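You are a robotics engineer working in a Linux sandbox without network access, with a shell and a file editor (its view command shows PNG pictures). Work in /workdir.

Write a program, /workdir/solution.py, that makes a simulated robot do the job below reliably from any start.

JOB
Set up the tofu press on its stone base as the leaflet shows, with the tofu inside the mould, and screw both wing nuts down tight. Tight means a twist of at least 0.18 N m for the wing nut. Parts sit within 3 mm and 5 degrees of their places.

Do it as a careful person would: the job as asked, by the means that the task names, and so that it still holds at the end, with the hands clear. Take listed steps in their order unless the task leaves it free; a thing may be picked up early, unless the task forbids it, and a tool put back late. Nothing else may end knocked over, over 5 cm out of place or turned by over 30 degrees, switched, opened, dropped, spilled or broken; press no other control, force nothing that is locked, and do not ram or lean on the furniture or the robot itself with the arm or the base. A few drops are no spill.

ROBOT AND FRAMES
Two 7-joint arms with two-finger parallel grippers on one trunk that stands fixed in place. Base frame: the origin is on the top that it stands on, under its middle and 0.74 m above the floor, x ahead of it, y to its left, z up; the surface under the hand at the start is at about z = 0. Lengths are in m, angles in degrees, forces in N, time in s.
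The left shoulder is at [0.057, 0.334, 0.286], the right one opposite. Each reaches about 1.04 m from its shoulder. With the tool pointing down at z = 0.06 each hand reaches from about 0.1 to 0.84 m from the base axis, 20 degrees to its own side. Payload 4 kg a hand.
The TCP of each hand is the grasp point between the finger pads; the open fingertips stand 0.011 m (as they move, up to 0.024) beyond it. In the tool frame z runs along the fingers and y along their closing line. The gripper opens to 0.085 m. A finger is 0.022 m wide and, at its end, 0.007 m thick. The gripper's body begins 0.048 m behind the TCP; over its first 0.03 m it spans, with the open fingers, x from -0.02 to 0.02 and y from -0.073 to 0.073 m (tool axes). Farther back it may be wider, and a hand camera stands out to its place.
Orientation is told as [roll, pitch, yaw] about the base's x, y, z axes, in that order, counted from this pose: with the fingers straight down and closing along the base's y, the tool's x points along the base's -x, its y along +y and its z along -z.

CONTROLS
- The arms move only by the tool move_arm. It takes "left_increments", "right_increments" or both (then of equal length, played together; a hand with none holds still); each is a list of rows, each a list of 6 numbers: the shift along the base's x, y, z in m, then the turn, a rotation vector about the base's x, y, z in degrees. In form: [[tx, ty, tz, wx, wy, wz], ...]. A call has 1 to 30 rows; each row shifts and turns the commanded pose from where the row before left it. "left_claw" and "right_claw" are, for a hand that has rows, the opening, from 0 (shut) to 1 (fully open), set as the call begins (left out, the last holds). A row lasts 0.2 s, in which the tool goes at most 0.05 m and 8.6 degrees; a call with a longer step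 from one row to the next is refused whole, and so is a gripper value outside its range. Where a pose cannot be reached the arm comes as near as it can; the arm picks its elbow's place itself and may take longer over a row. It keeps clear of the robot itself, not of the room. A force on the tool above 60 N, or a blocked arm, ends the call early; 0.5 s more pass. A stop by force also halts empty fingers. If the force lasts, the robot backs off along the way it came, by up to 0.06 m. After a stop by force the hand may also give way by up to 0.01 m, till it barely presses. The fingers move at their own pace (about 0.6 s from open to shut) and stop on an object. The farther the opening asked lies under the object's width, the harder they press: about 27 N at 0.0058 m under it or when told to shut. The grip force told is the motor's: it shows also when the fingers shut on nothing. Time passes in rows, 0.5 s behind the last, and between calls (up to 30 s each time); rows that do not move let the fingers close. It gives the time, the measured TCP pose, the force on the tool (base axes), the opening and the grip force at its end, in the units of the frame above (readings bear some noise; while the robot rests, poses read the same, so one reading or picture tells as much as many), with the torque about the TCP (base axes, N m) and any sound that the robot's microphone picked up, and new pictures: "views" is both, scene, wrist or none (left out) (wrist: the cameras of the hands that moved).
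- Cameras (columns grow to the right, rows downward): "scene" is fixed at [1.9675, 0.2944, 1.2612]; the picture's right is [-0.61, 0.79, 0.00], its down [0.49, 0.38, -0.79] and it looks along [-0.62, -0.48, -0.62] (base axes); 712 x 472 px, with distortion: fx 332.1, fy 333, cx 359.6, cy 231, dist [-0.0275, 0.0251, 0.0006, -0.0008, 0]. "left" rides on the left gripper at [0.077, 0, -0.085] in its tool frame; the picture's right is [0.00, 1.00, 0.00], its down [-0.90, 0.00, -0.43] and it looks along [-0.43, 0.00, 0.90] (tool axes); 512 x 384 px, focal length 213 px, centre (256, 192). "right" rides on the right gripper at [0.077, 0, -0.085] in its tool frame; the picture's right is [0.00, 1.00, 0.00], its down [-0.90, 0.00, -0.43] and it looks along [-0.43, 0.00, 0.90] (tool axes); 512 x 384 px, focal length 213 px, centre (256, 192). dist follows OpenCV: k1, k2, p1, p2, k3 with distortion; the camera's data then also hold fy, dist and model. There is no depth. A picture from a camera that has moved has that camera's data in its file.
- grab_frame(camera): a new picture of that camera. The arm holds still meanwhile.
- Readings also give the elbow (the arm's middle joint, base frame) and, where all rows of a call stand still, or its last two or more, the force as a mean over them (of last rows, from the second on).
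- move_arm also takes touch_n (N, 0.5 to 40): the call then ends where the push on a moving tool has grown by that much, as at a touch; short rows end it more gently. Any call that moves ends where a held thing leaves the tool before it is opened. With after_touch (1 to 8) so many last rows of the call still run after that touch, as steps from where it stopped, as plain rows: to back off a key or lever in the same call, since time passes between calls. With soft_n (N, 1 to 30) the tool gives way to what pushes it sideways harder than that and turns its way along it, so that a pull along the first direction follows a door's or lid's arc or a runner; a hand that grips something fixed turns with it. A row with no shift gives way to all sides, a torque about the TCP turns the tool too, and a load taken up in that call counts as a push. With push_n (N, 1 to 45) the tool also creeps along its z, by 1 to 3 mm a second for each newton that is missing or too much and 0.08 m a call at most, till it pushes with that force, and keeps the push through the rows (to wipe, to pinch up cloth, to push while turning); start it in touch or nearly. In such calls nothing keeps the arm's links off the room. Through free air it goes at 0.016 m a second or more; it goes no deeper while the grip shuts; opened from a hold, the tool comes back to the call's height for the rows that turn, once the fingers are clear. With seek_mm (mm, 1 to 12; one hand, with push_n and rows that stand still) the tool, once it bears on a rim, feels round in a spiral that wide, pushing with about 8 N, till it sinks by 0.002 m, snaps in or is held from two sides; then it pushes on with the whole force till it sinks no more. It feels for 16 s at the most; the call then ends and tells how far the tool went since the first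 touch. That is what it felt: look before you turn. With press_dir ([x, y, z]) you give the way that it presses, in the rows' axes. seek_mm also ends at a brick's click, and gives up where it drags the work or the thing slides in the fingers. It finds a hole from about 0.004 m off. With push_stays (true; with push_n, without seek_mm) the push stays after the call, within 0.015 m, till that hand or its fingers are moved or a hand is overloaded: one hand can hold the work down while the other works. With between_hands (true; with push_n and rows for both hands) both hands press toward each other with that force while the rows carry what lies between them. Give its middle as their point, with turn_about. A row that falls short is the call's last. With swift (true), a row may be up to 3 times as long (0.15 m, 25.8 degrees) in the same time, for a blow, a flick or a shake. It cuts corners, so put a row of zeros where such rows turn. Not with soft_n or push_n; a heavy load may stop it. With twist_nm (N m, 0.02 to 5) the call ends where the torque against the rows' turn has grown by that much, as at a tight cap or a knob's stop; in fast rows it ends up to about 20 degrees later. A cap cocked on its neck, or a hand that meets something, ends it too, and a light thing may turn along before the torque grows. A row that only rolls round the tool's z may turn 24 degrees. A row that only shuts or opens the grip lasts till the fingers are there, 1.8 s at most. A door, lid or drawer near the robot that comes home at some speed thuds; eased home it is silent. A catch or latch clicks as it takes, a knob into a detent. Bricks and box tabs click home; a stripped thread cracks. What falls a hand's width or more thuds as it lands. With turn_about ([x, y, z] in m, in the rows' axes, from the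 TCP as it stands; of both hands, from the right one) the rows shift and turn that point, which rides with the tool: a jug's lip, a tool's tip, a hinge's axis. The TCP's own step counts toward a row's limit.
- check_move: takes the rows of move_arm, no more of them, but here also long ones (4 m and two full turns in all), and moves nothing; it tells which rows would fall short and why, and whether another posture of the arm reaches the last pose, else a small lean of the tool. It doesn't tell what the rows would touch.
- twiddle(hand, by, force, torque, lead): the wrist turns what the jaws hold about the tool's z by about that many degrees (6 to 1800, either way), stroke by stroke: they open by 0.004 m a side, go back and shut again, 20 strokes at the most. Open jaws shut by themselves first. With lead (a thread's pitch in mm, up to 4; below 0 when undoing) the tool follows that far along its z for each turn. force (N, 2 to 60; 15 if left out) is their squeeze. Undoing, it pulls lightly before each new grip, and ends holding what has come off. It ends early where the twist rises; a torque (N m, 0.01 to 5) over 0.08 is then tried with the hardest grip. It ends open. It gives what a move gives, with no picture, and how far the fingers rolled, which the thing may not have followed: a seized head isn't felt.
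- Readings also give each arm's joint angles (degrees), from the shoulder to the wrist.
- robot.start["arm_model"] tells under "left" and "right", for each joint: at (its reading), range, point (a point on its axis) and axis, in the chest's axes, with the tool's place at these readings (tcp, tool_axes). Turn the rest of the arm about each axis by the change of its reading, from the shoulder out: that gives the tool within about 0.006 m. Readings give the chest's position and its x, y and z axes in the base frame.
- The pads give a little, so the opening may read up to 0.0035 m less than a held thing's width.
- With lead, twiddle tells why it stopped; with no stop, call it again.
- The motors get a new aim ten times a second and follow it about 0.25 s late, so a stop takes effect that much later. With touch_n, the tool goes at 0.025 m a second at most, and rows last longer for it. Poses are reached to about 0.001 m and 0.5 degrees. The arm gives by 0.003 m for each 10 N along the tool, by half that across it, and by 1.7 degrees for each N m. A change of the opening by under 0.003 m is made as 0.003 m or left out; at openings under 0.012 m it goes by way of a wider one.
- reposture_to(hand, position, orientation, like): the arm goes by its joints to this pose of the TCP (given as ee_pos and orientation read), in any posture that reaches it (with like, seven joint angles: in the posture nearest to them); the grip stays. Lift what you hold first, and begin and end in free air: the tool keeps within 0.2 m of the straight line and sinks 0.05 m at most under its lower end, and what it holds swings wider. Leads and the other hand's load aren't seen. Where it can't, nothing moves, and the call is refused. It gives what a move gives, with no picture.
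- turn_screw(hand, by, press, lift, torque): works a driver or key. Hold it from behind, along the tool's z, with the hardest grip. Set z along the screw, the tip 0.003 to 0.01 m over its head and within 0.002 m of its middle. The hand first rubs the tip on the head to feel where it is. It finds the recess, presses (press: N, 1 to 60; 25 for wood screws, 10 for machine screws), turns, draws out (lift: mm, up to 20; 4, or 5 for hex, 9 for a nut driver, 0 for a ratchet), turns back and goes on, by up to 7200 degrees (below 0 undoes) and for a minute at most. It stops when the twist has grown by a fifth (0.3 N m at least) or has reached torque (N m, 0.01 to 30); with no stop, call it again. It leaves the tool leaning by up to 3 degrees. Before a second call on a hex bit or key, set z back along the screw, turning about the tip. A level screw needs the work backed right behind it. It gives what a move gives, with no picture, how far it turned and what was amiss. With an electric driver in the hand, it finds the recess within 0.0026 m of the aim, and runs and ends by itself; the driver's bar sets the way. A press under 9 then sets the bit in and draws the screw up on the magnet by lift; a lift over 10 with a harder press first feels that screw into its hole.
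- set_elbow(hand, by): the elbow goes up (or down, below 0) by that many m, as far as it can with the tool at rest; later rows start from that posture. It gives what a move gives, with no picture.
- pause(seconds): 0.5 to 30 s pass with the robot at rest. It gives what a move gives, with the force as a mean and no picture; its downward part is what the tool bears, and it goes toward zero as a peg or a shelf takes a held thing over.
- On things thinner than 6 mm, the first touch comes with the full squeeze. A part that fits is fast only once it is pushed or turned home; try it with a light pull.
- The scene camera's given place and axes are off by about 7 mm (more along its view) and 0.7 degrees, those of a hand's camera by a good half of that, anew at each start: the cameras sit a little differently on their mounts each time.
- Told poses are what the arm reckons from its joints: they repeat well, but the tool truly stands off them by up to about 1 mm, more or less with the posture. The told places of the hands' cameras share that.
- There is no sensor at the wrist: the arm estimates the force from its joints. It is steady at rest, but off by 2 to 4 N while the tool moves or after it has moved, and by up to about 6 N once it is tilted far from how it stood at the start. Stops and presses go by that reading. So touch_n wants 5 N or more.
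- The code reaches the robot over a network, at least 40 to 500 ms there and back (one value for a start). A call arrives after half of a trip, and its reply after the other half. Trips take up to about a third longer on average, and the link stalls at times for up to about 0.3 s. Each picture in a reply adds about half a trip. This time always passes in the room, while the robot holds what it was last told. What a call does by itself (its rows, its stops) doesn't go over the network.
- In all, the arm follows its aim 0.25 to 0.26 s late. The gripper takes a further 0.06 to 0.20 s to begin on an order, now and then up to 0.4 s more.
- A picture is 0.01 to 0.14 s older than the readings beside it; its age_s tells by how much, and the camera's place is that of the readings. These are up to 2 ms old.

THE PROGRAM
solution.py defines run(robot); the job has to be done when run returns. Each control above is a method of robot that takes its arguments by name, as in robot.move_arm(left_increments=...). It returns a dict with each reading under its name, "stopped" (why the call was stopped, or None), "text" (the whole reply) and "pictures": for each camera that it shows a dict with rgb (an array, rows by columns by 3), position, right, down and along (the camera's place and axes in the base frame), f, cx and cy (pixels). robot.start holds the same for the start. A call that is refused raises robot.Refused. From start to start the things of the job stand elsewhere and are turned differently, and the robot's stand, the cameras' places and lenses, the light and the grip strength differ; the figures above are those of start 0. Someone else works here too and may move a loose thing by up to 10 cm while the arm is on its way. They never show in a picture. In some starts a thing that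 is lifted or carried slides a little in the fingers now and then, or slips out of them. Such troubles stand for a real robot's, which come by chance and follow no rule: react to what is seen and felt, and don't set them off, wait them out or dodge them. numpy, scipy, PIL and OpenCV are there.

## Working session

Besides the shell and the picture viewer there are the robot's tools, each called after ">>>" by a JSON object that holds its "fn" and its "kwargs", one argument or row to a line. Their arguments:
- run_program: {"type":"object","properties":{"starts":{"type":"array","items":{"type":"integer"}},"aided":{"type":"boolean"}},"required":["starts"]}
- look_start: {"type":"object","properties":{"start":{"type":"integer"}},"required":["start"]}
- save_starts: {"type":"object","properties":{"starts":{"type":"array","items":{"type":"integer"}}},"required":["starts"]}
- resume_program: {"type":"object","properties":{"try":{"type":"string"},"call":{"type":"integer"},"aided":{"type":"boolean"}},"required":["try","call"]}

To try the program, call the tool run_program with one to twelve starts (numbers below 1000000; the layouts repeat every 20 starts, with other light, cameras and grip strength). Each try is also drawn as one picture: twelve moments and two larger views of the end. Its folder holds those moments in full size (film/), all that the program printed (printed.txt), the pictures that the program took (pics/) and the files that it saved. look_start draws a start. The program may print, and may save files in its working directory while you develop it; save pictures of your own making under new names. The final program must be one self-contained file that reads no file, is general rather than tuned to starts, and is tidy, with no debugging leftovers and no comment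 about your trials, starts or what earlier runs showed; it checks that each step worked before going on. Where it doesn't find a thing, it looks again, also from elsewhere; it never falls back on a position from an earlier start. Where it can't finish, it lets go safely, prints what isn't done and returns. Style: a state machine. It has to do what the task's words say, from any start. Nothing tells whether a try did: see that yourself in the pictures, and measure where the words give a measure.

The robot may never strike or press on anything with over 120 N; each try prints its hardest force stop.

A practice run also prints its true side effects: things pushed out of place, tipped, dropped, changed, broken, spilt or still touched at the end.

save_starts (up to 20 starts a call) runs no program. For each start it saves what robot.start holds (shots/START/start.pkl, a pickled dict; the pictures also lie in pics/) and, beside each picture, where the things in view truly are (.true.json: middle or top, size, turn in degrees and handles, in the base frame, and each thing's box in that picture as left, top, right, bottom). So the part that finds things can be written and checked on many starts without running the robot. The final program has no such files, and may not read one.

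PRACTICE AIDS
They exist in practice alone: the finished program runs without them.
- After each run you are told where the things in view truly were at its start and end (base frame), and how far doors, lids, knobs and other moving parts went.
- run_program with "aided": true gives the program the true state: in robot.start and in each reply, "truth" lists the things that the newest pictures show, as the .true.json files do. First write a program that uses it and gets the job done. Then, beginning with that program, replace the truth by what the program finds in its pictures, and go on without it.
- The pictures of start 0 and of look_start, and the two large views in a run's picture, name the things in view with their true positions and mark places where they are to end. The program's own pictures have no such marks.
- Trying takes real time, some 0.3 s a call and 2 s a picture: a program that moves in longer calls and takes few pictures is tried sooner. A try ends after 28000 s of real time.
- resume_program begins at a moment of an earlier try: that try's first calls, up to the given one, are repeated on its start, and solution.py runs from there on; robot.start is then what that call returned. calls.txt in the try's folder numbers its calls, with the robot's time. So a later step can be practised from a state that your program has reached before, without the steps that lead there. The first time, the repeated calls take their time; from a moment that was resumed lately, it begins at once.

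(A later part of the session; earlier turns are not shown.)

View /workdir/v/c0.png

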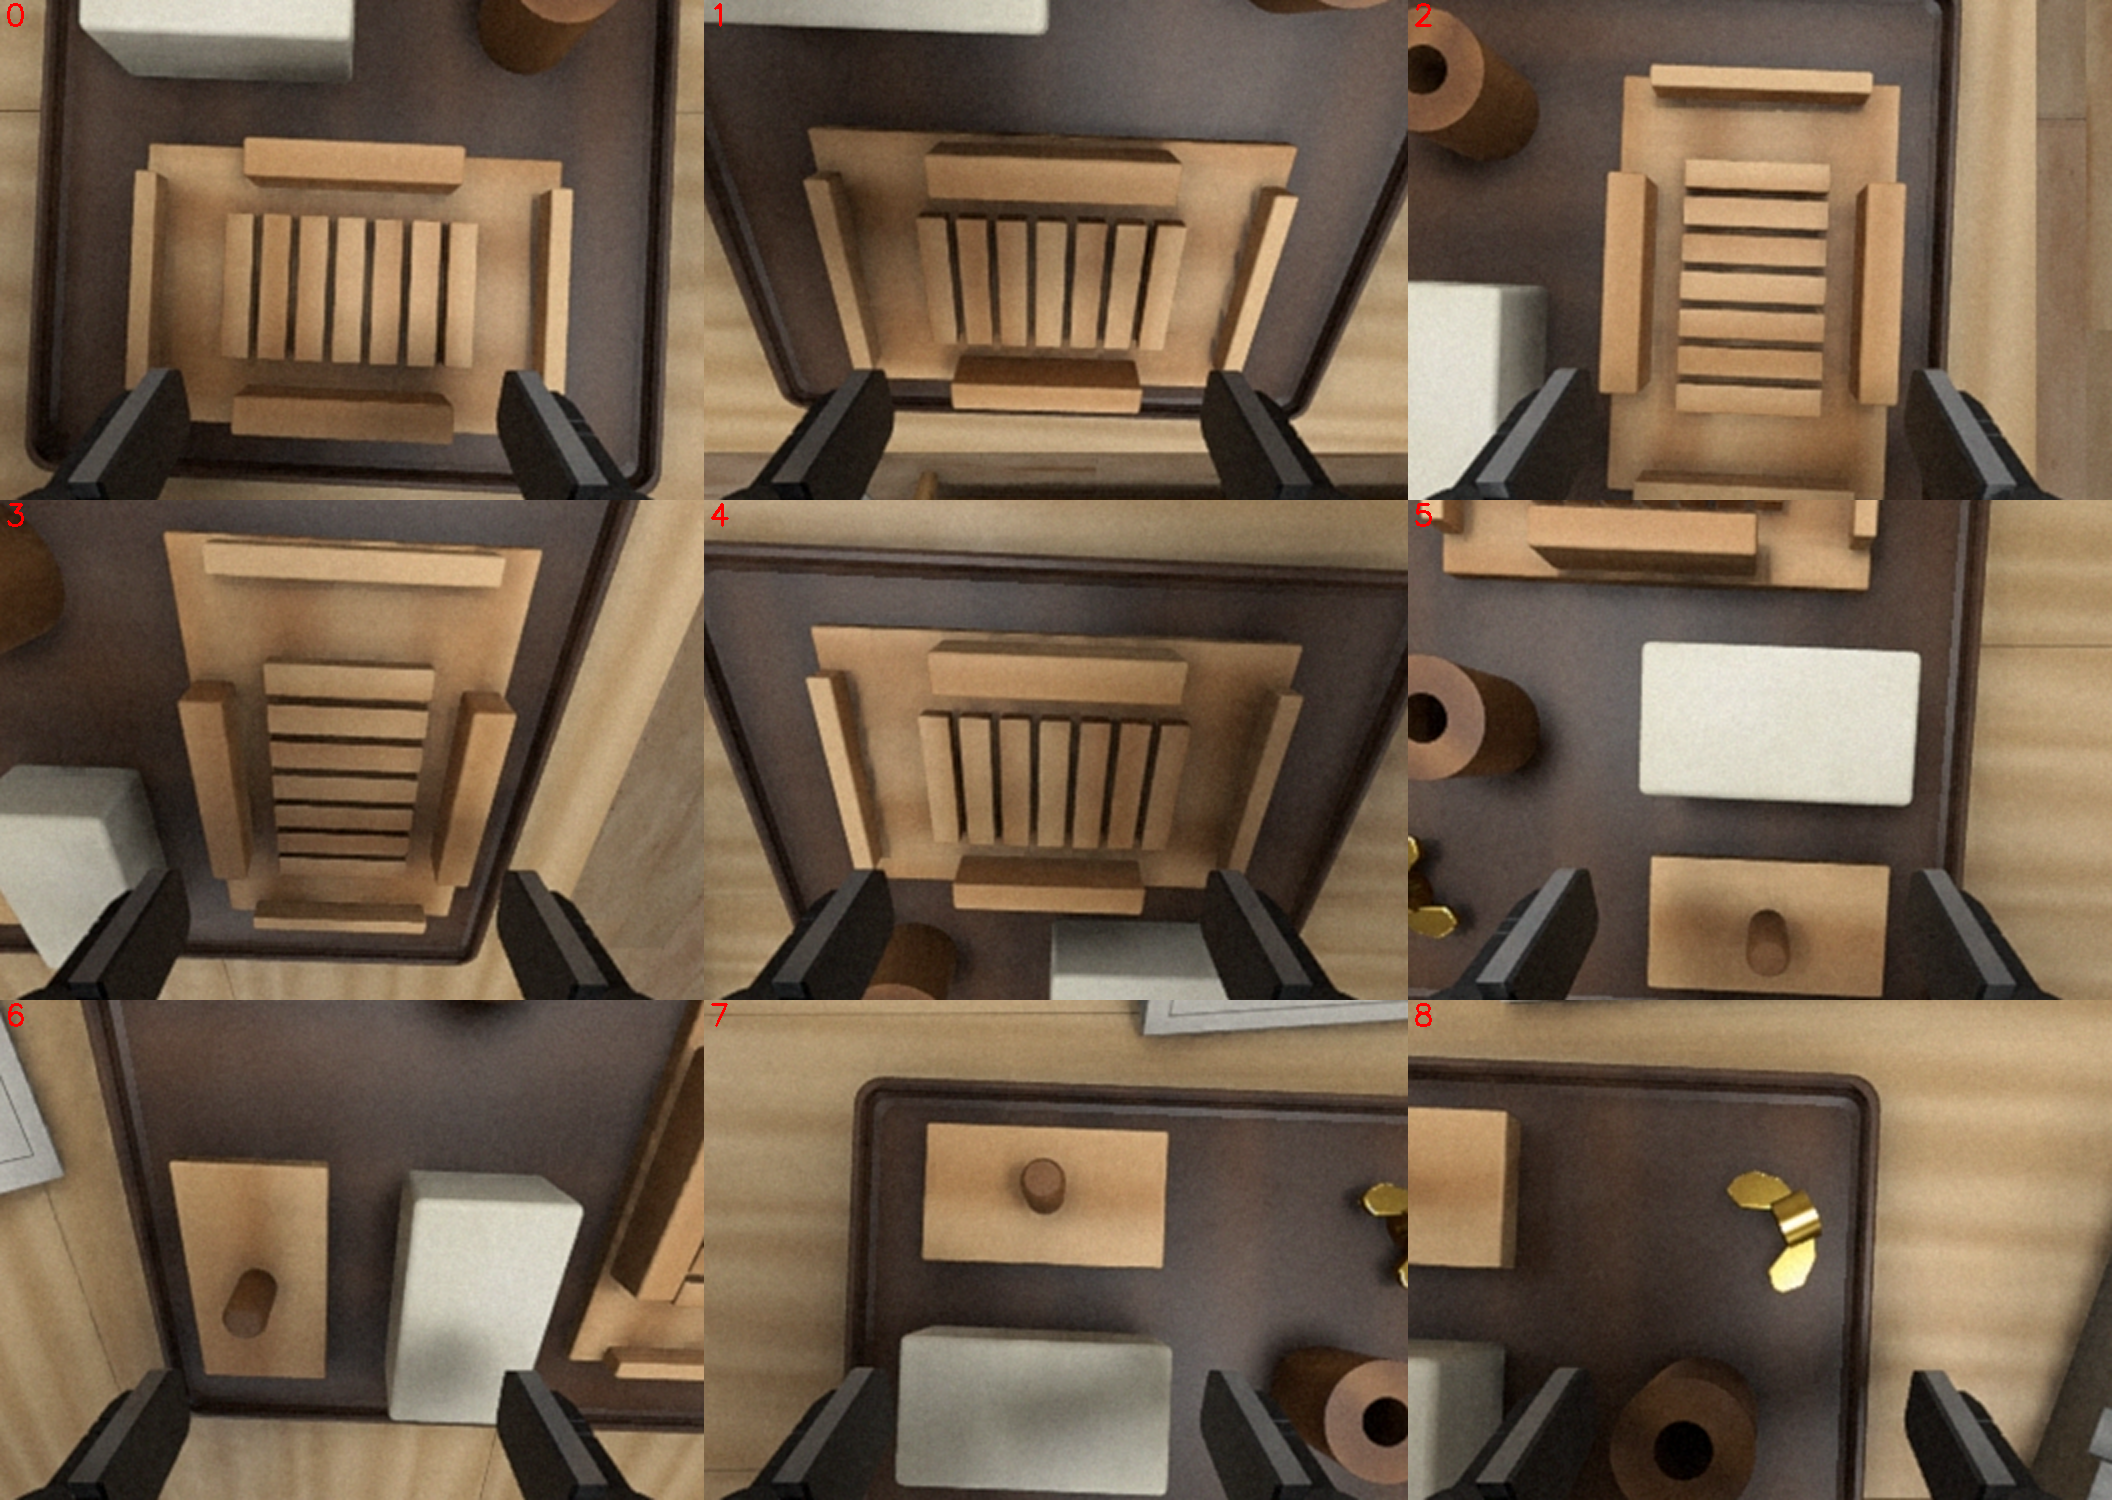

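View /workdir/v/c1.png

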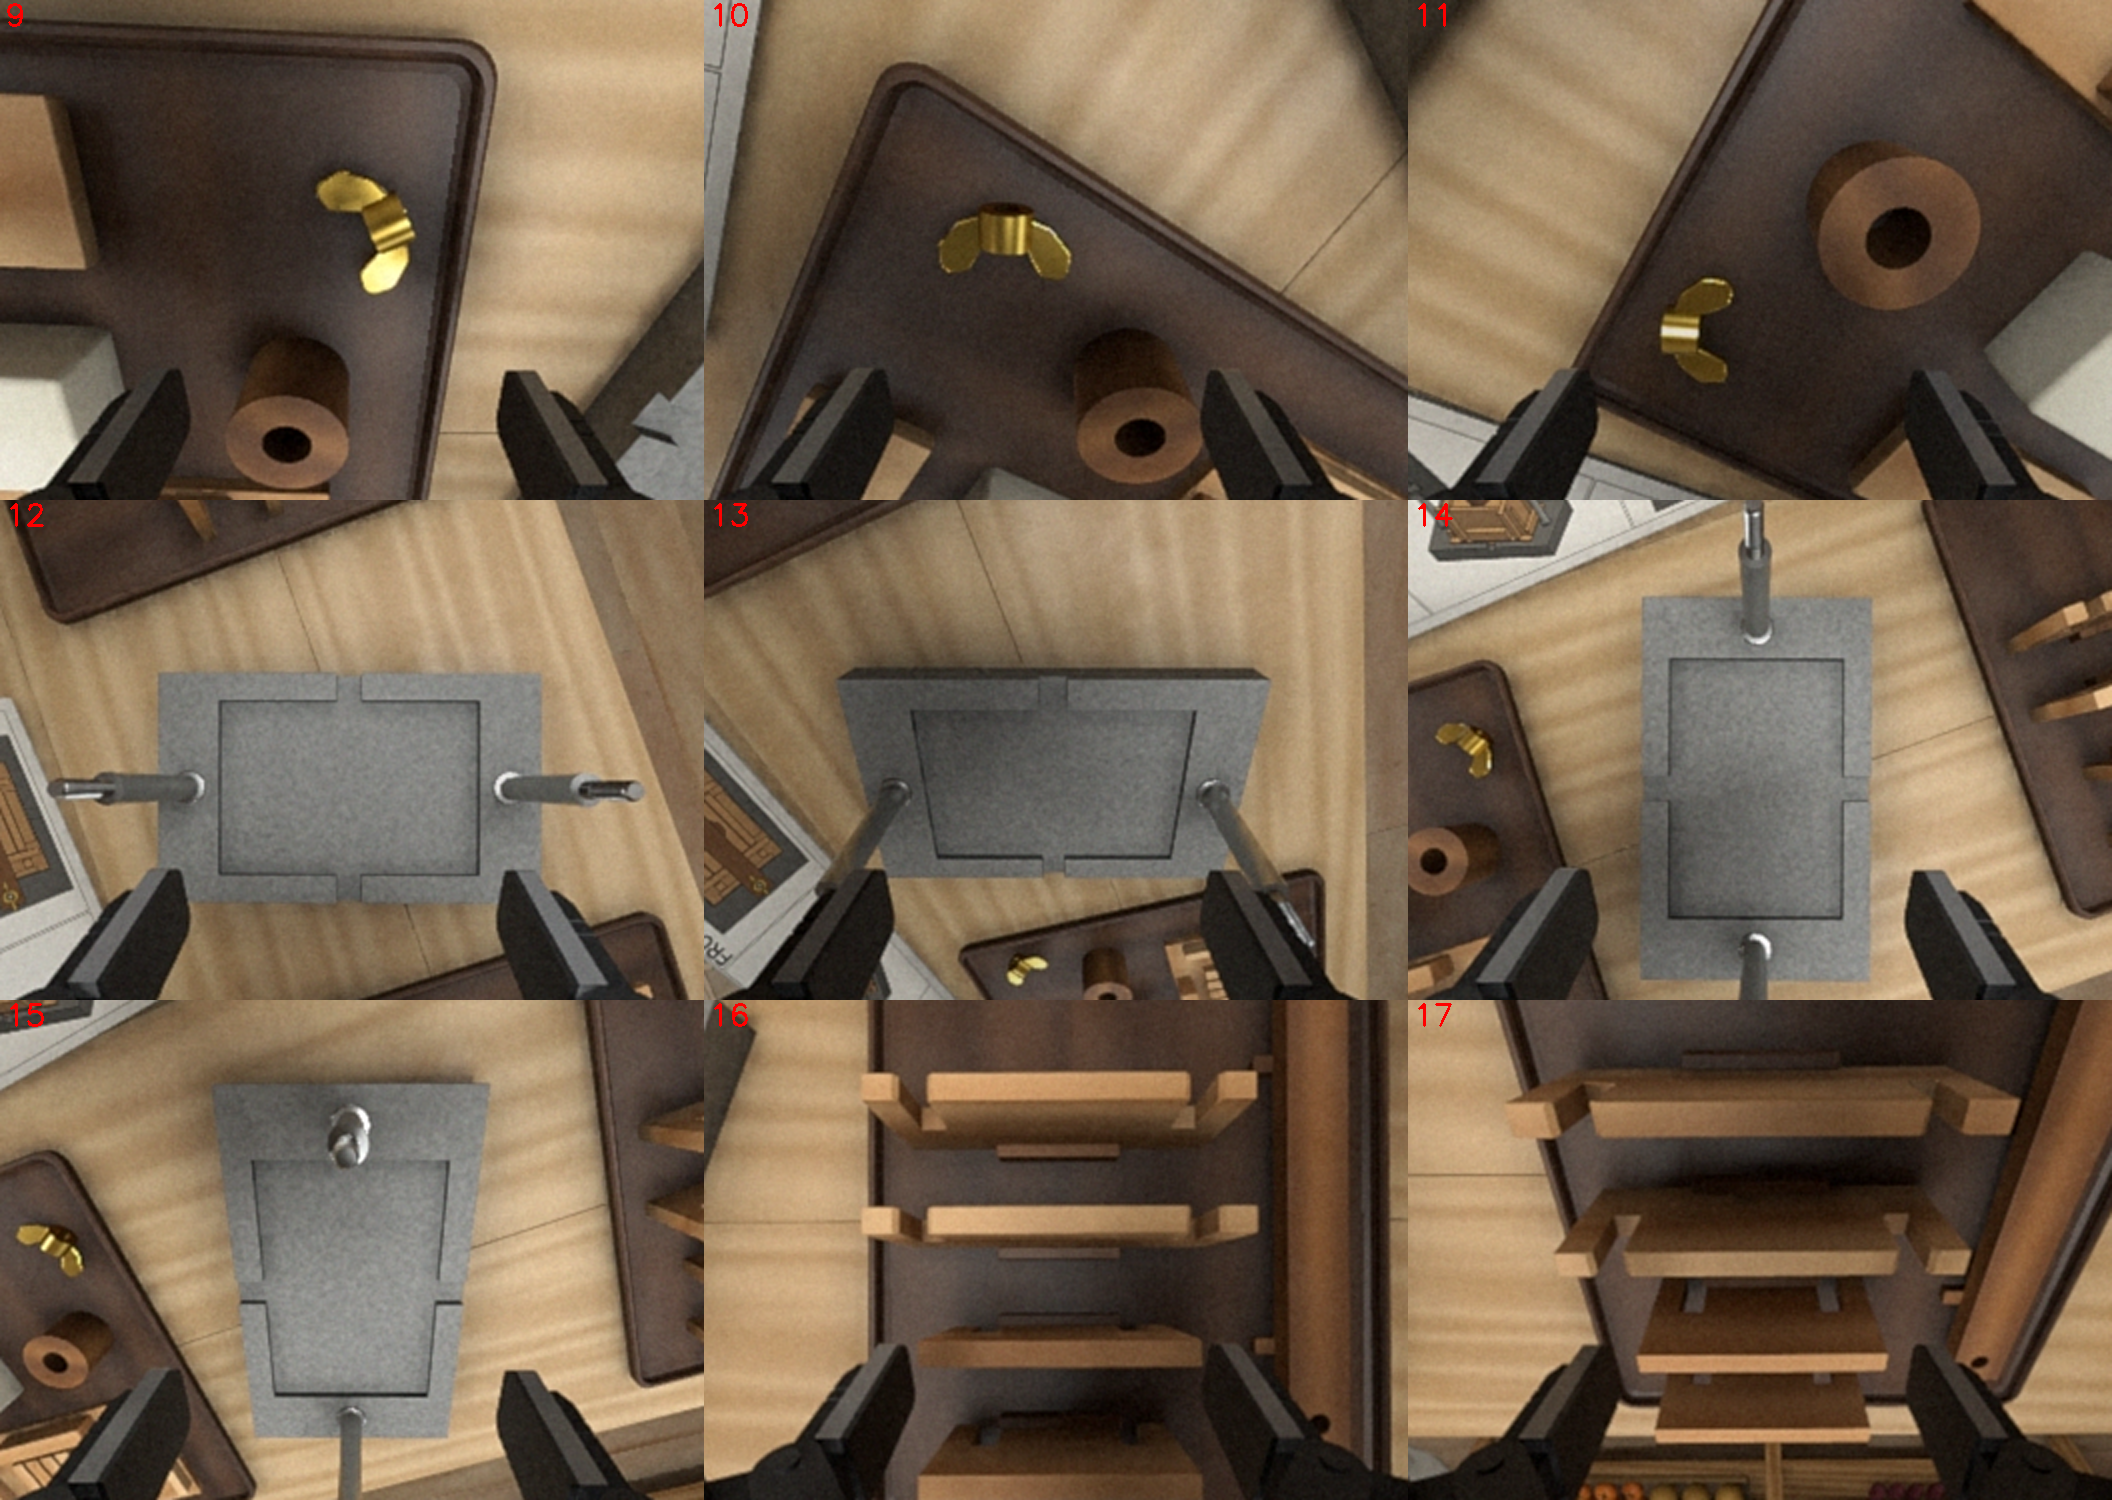

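View /workdir/v/c2.png

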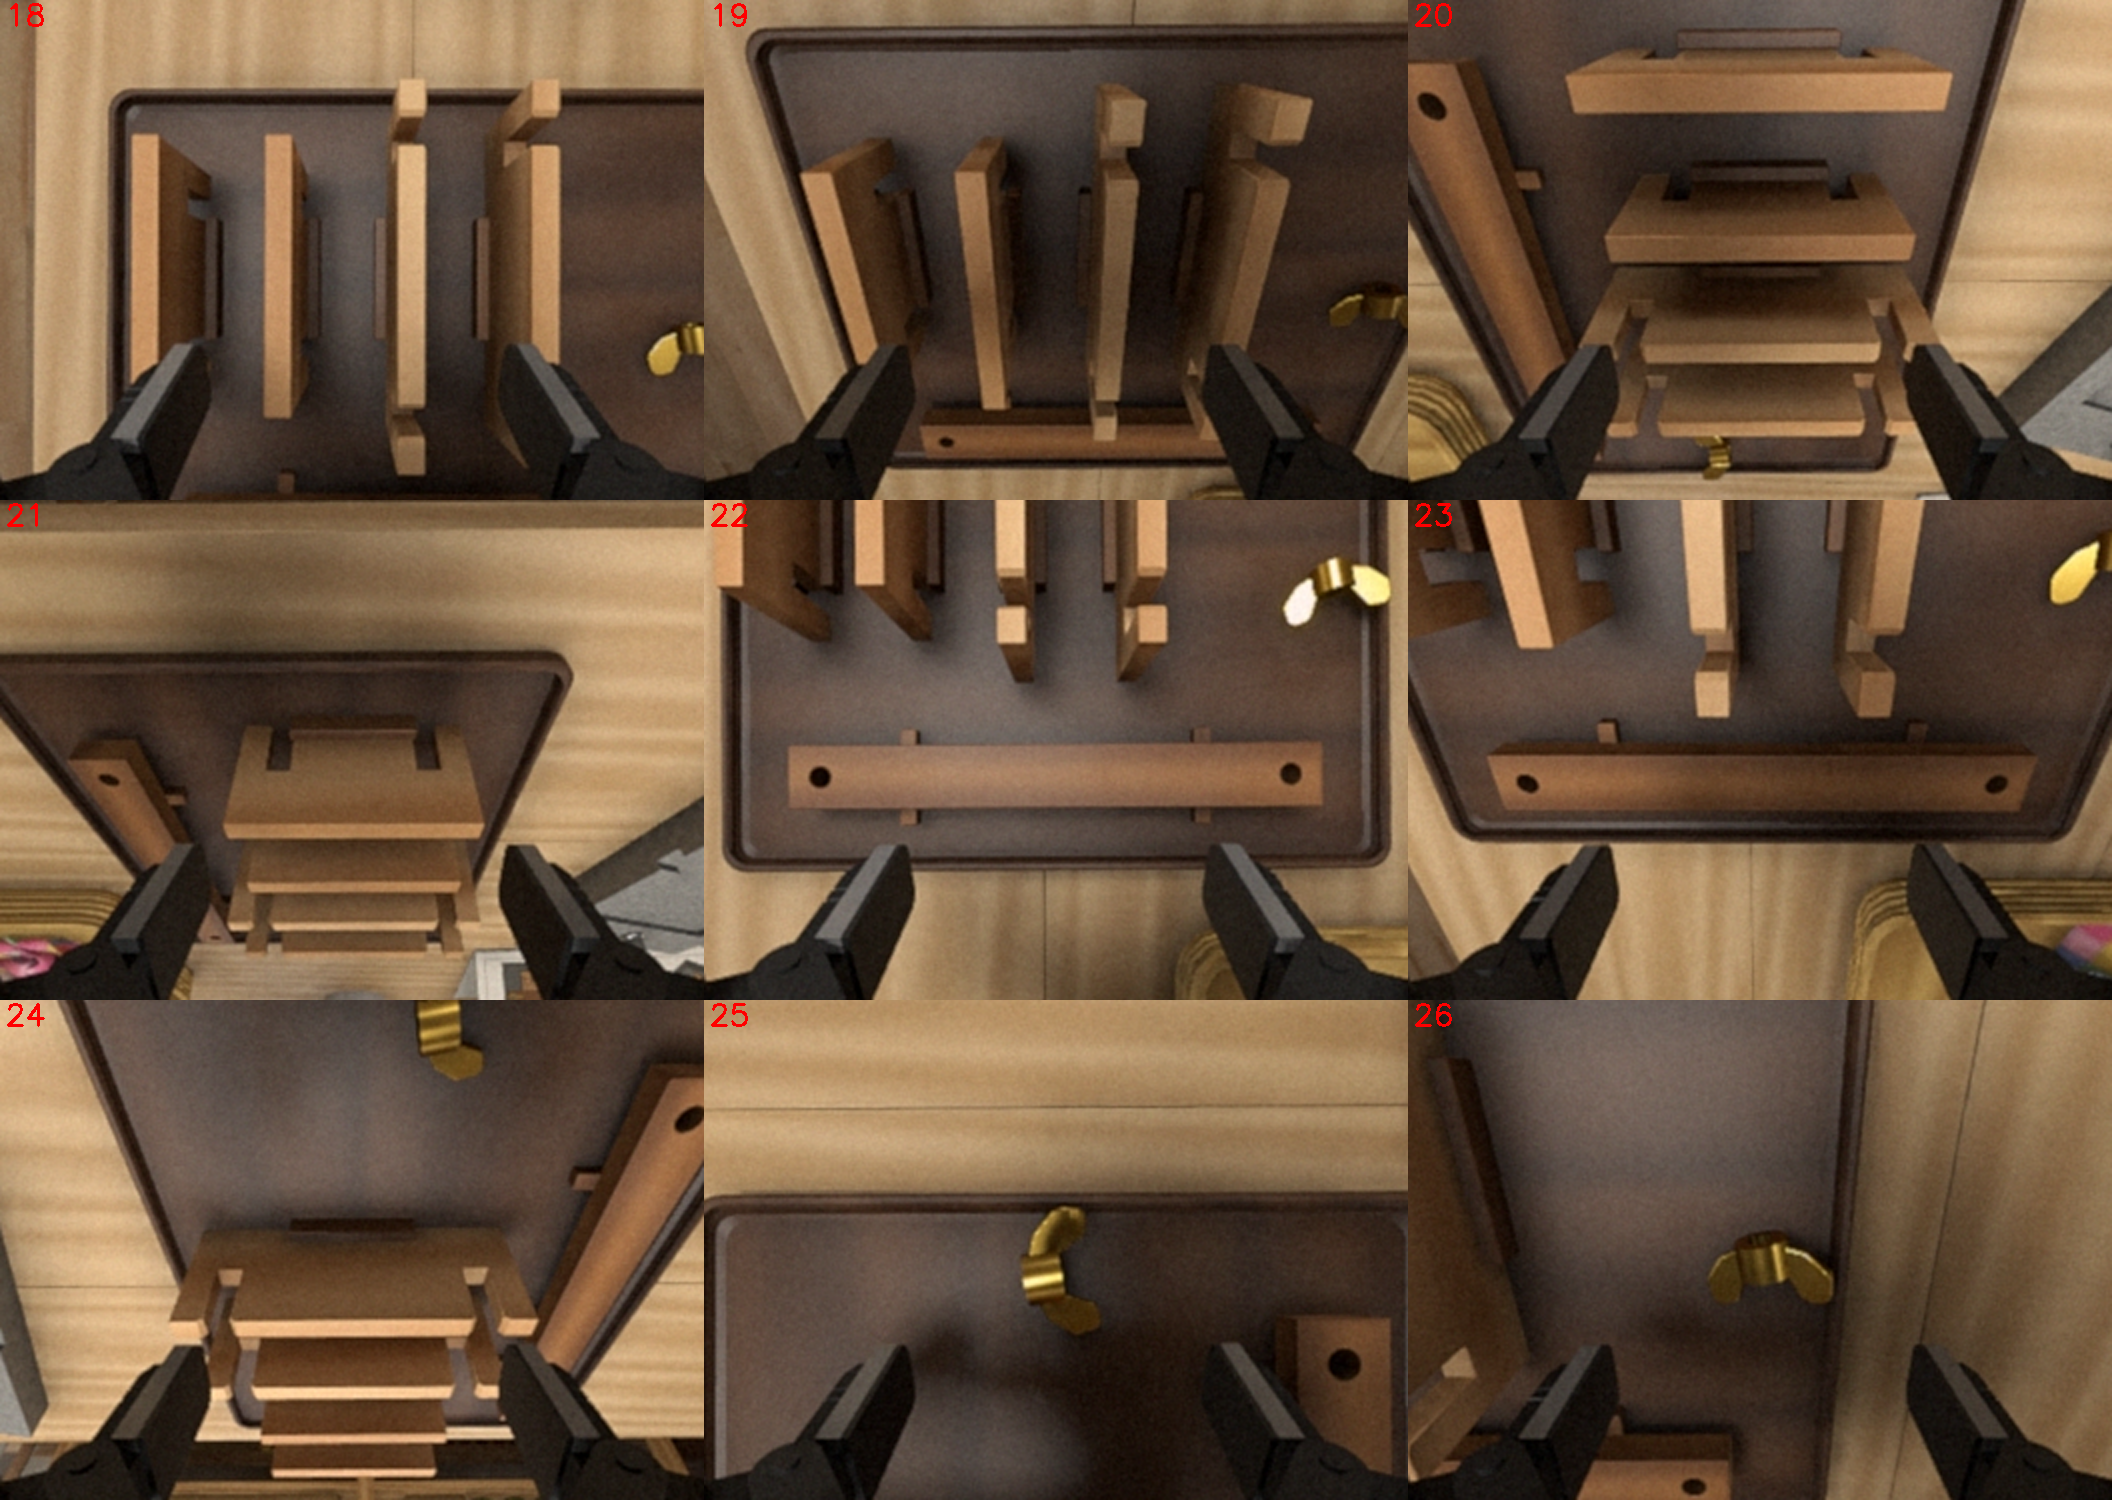

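```bash
cd /workdir
mkdir -p src; cat > src/a_geom.py <<'EOF'
import cv2
import numpy as np
from scipy.spatial import ConvexHull, cKDTree
from scipy.spatial.transform import Rotation

MM = 0.001
X, Y, Z = np.eye(3)


# ---------------------------------------------------------------- rigid poses

def pose(position=(0, 0, 0), rotation=None):
    T = np.eye(4)
    T[:3, 3] = position
    if rotation is not None:
        T[:3, :3] = rotation
    return T


def turn(axis, degrees):
    return Rotation.from_rotvec(np.asarray(axis, float) * degrees, degrees=True).as_matrix()


def flat_pose(x, y, z, yaw=0.0):
    return pose((x, y, z), turn(Z, yaw))


def inverse(T):
    return pose(-T[:3, :3].T @ T[:3, 3], T[:3, :3].T)


def apply(T, points):
    return np.asarray(points, float) @ T[:3, :3].T + T[:3, 3]


def shifted(T, shift):
    return pose(T[:3, 3] + shift, T[:3, :3])


def twisted(T, twist):
    """T moved by a shift and a rotation vector (radians) about its own origin, both in the outer axes."""
    return pose(T[:3, 3] + twist[:3], Rotation.from_rotvec(twist[3:]).as_matrix() @ T[:3, :3])


def twist_between(A, B):
    return np.r_[B[:3, 3] - A[:3, 3], Rotation.from_matrix(B[:3, :3] @ A[:3, :3].T).as_rotvec()]


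def gap(A, B):
    """Distance in metres and angle in degrees between two poses."""
    twist = twist_between(A, B)
    return np.linalg.norm(twist[:3]), np.degrees(np.linalg.norm(twist[3:]))


def heading(vector):
    return np.degrees(np.arctan2(vector[1], vector[0]))


def wrap(degrees, period=360.0):
    return (degrees + period / 2) % period - period / 2


def unit(vector):
    return vector / np.linalg.norm(vector, axis=-1, keepdims=True)


# ---------------------------------------------------------------- solid models (sizes in mm)

class Solid:
    """A convex piece: its corners, bounding planes and edges with their two face normals."""

    def __init__(self, corners):
        self.corners = np.array(corners, float) * MM
        hull = ConvexHull(self.corners)
        _, first = np.unique(hull.equations.round(6), axis=0, return_index=True)
        self.planes = hull.equations[first]
        self.centre = self.corners.mean(0)
        self.radius = np.linalg.norm(self.corners - self.centre, axis=1).max()
        self.edges = []
        for face, neighbours in enumerate(hull.neighbors):
            for other in neighbours[neighbours > face]:
                a, b = hull.equations[face, :3], hull.equations[other, :3]
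                if a @ b < 0.99999:
                    ends = np.intersect1d(hull.simplices[face], hull.simplices[other])
                    self.edges.append((*self.corners[ends], a, b))

    def depth(self, points):
        """How far points lie inside (below 0 outside)."""
        return -(points @ self.planes[:, :3].T + self.planes[:, 3]).max(1)

    def blocks(self, eye, points, margin):
        """Whether the solid, grown by margin, cuts the lines of sight from eye to points."""
        outside = self.planes[:, :3] @ eye + self.planes[:, 3] - margin
        rate = (points - eye) @ self.planes[:, :3].T
        rate[np.abs(rate) < 1e-12] = 1e-12
        crossing = -outside / rate
        enter = np.where(rate < 0, crossing, 0).max(1)
        leave = np.where(rate > 0, crossing, 1).min(1)
        return np.maximum(enter, 0) < np.minimum(leave, 1)


def box(xs, ys, zs):
    return Solid([(x, y, z) for x in xs for y in ys for z in zs])


def span(size, middle=0.0):
    return middle - size / 2, middle + size / 2


def circle(diameter, x=0.0, y=0.0, sides=24):
    angles = np.arange(sides) * 2 * np.pi / sides
    return np.c_[x + diameter / 2 * np.cos(angles), y + diameter / 2 * np.sin(angles)]


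def cylinder(diameter, zs, x=0.0, y=0.0):
    return Solid([(*point, z) for point in circle(diameter, x, y) for z in zs])


def plate(outline, ys):
    return Solid([(x, y, z) for x, z in outline for y in ys])


class Shape:
    """A union of solids, with points sampled along its real edges. Holes are (diameter, x, z, facing) rims."""

    def __init__(self, solids, holes=(), spacing=3.0):
        self.solids = solids
        self.corners = np.vstack([solid.corners for solid in solids])
        self.centre = (self.corners.min(0) + self.corners.max(0)) / 2
        self.radius = np.linalg.norm(self.corners - self.centre, axis=1).max()
        edges = [edge for solid in solids for edge in solid.edges]
        samples = self._sample(edges, spacing)
        samples = samples[self._is_crease(samples)]
        rims = []
        for diameter, x, z, facing in holes:
            ring = np.c_[circle(diameter, x, sides=16), np.full(16, z)] * MM
            rims += [(a, b, Z * facing, np.zeros(3)) for a, b in zip(ring, np.roll(ring, 1, 0))]
        if rims:
            samples = np.vstack([samples, self._sample(rims, spacing)])
        self.points, self.tangents, self.face_a, self.face_b = np.hsplit(samples, 4)
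        self.rounded = (self.face_a * self.face_b).sum(1) > 0.95

    @staticmethod
    def _sample(edges, spacing):
        rows = []
        for start, end, face_a, face_b in edges:
            count = max(1, round(np.linalg.norm(end - start) / (spacing * MM)))
            for share in (np.arange(count) + 0.5) / count:
                rows.append(np.r_[start + share * (end - start), unit(end - start), face_a, face_b])
        return np.array(rows)

    def _is_crease(self, samples):
        """False where the union is flat across the edge of one of its pieces, or buries it."""
        points, tangents, face_a, _ = np.hsplit(samples, 4)
        across = np.cross(tangents, face_a)
        filled = sum(self.depth(points + 0.05 * MM * (np.cos(angle) * face_a + np.sin(angle) * across)) > 0
                     for angle in np.radians(np.arange(2.5, 360, 5)))
        return (filled != 36) & (filled < 70)

    def depth(self, points):
        return np.max([solid.depth(points) for solid in self.solids], axis=0)

    def blocks(self, eye, points, margin):
        hidden = np.zeros(len(points), bool)
        rays = points - eye
        lengths = (rays * rays).sum(1)
        for solid in self.solids:
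            to_centre = solid.centre - eye
            share = np.clip(rays @ to_centre / lengths, 0, 1)
            miss = to_centre @ to_centre - 2 * share * (rays @ to_centre) + share ** 2 * lengths
            near = np.flatnonzero((miss < (solid.radius + 2 * abs(margin)) ** 2) & ~hidden)
            if len(near):
                hidden[near] = solid.blocks(eye, points[near], margin)
        return hidden
EOF
cat > dev/meas.py <<'EOF'
import sys,pickle
sys.path.insert(0,'/workdir/src')
from a_geom import *
class V:
    def __init__(s,pic,hand):
        s.rgb=pic['rgb']; s.hand=hand; s.f=pic['f']; s.c=np.array([pic['cx'],pic['cy']])-0.5
        R=np.c_[pic['right'],pic['down'],pic['along']]; R=Rotation.from_matrix(R).as_matrix()
        s.T0=pose(pic['position'],R); s.T=s.T0.copy()
        s.img=cv2.GaussianBlur(np.log(s.rgb.astype(np.float32)+25),(0,0),0.6)
    def proj(s,P):
        q=apply(inverse(s.T),P); return q[:,:2]/q[:,2:]*s.f+s.c,q
def visible(v,sh,T,others=()):
    eye=apply(inverse(T),v.T[:3,3]); d=unit(eye-sh.points)
    fa=(d*sh.face_a).sum(1)>0; fb=(d*sh.face_b).sum(1)>0
    ok=np.where(sh.rounded,fa!=fb,fa|fb); idx=np.flatnonzero(ok)
    idx=idx[~sh.blocks(eye,sh.points[idx],-0.1*MM)]
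    P=apply(T,sh.points[idx])
    for s2,T2 in others:
        I=inverse(T2); k=~s2.blocks(apply(I,v.T[:3,3]),apply(I,P),0.5*MM); idx=idx[k];P=P[k]
    return idx
def draw(v,items,scale=4,roi=None,col=(0,255,0)):
    im=cv2.resize(np.ascontiguousarray(v.rgb[:,:,::-1]),None,fx=scale,fy=scale,interpolation=cv2.INTER_CUBIC)
    allp=[]
    for k,(sh,T) in enumerate(items):
        idx=visible(v,sh,T,[o for j,o in enumerate(items) if j!=k])
        p,_=v.proj(apply(T,sh.points[idx])); p=(p+0.5)*scale-0.5; allp.append(p)
        for a in p: cv2.circle(im,tuple(np.round(a*8).astype(int)),8,col,-1,cv2.LINE_AA,3)
    p=np.vstack(allp); lo=np.maximum(p.min(0)-30,0).astype(int); hi=(p.max(0)+30).astype(int)
    return im[lo[1]:hi[1],lo[0]:hi[0]]
def tile(ims,W=2000):
    rows=[];cur=[];w=0
    for im in ims:
        if w+im.shape[1]>W and cur: rows.append(cur);cur=[];w=0
        cur.append(im);w+=im.shape[1]
    rows.append(cur)
    WW=max(sum(i.shape[1] for i in r) for r in rows)
    out=[]
    for r in rows:
        H=max(i.shape[0] for i in r); o=np.zeros((H,WW,3),np.uint8);x=0
        for i in r: o[:i.shape[0],x:x+i.shape[1]]=i;x+=i.shape[1]
        out.append(o)
    return np.vstack(out)
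def match(v,P,Tn,R):
    p,q=v.proj(P); p2,_=v.proj(P+Tn*1e-4); t=unit(p2-p); n=np.c_[-t[:,1],t[:,0]]
    s=np.arange(-R-1,R+1.01,0.5); a=np.array([-1.5,-0.5,.5,1.5])
    g=(p[:,None,None]+s[None,:,None,None]*n[:,None,None]+a[None,None,:,None]*t[:,None,None]).astype(np.float32).reshape(len(p),-1,2)
    pr=cv2.remap(v.img,g[...,0],g[...,1],cv2.INTER_CUBIC).reshape(len(p),len(s),4,3).mean(2)
    G=np.linalg.norm(pr[:,2:]-pr[:,:-2],axis=2); s=s[1:-1]
    pk=(G[:,1:-1]>=G[:,2:])&(G[:,1:-1]>G[:,:-2]); sc=pk*np.sqrt(G[:,1:-1])*np.exp(-0.5*(s[1:-1]/(0.7*R))**2)
    k=sc.argmax(1)+1; r=np.arange(len(p)); a_,b,c=G[r,k-1],G[r,k],G[r,k+1]
    off=s[k]+0.25*(a_-c)/(a_-2*b+c-1e-9)
    ok=(sc.max(1)>0)&(b>0.05)&(p[:,0]>3)&(p[:,0]<508)&(p[:,1]>3)&(p[:,1]<380)&(q[:,2]>0.02)
    gc=np.c_[n*v.f/q[:,2:],-(n*q[:,:2]).sum(1)*v.f/q[:,2]**2]
    return ok,off,gc@v.T[:3,:3].T,b,p
EOF
cat > dev/m1.py <<'EOF'
from meas import *
L=pickle.load(open('/workdir/runs/004_start0/log.pkl','rb'))
VS=[V(l[2],l[1]) for l in L]
def base():
    H=30;F=27
    s=[box(span(250),span(150),(0,F))]
    for a in (-1,1):
        s.append(box((a*85,a*125),span(150),(F,H)))
        for b in (-1,1): s.append(box((a*8,a*85),(b*57,b*75),(F,H)))
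        s+= [cylinder(14,(H,124),a*104),cylinder(8,(124,153),a*104)]
    return Shape(s)
def drain():
    s=[box(span(168),span(112),(0,10))]
    for a in (-1,1):
        s.append(box(span(80),(a*40,a*54),(10,28)))
        s.append(box((a*75,a*82),span(80),(10,22)))
    for k in range(-3,4): s.append(box(span(11,k*14.5),span(55),(10,14)))
    return Shape(s)
B=(base(),flat_pose(.471,.059,0,-20)); D=(drain(),flat_pose(.558,-.219,.005,88))
cv2.imwrite('/workdir/v/a.png',tile([draw(VS[i],[B],3) for i in (12,13)]+[draw(VS[i],[D],3) for i in (0,1,3,4)]))
EOF
cd dev; python3 m1.py
```

```text
(no output)
```

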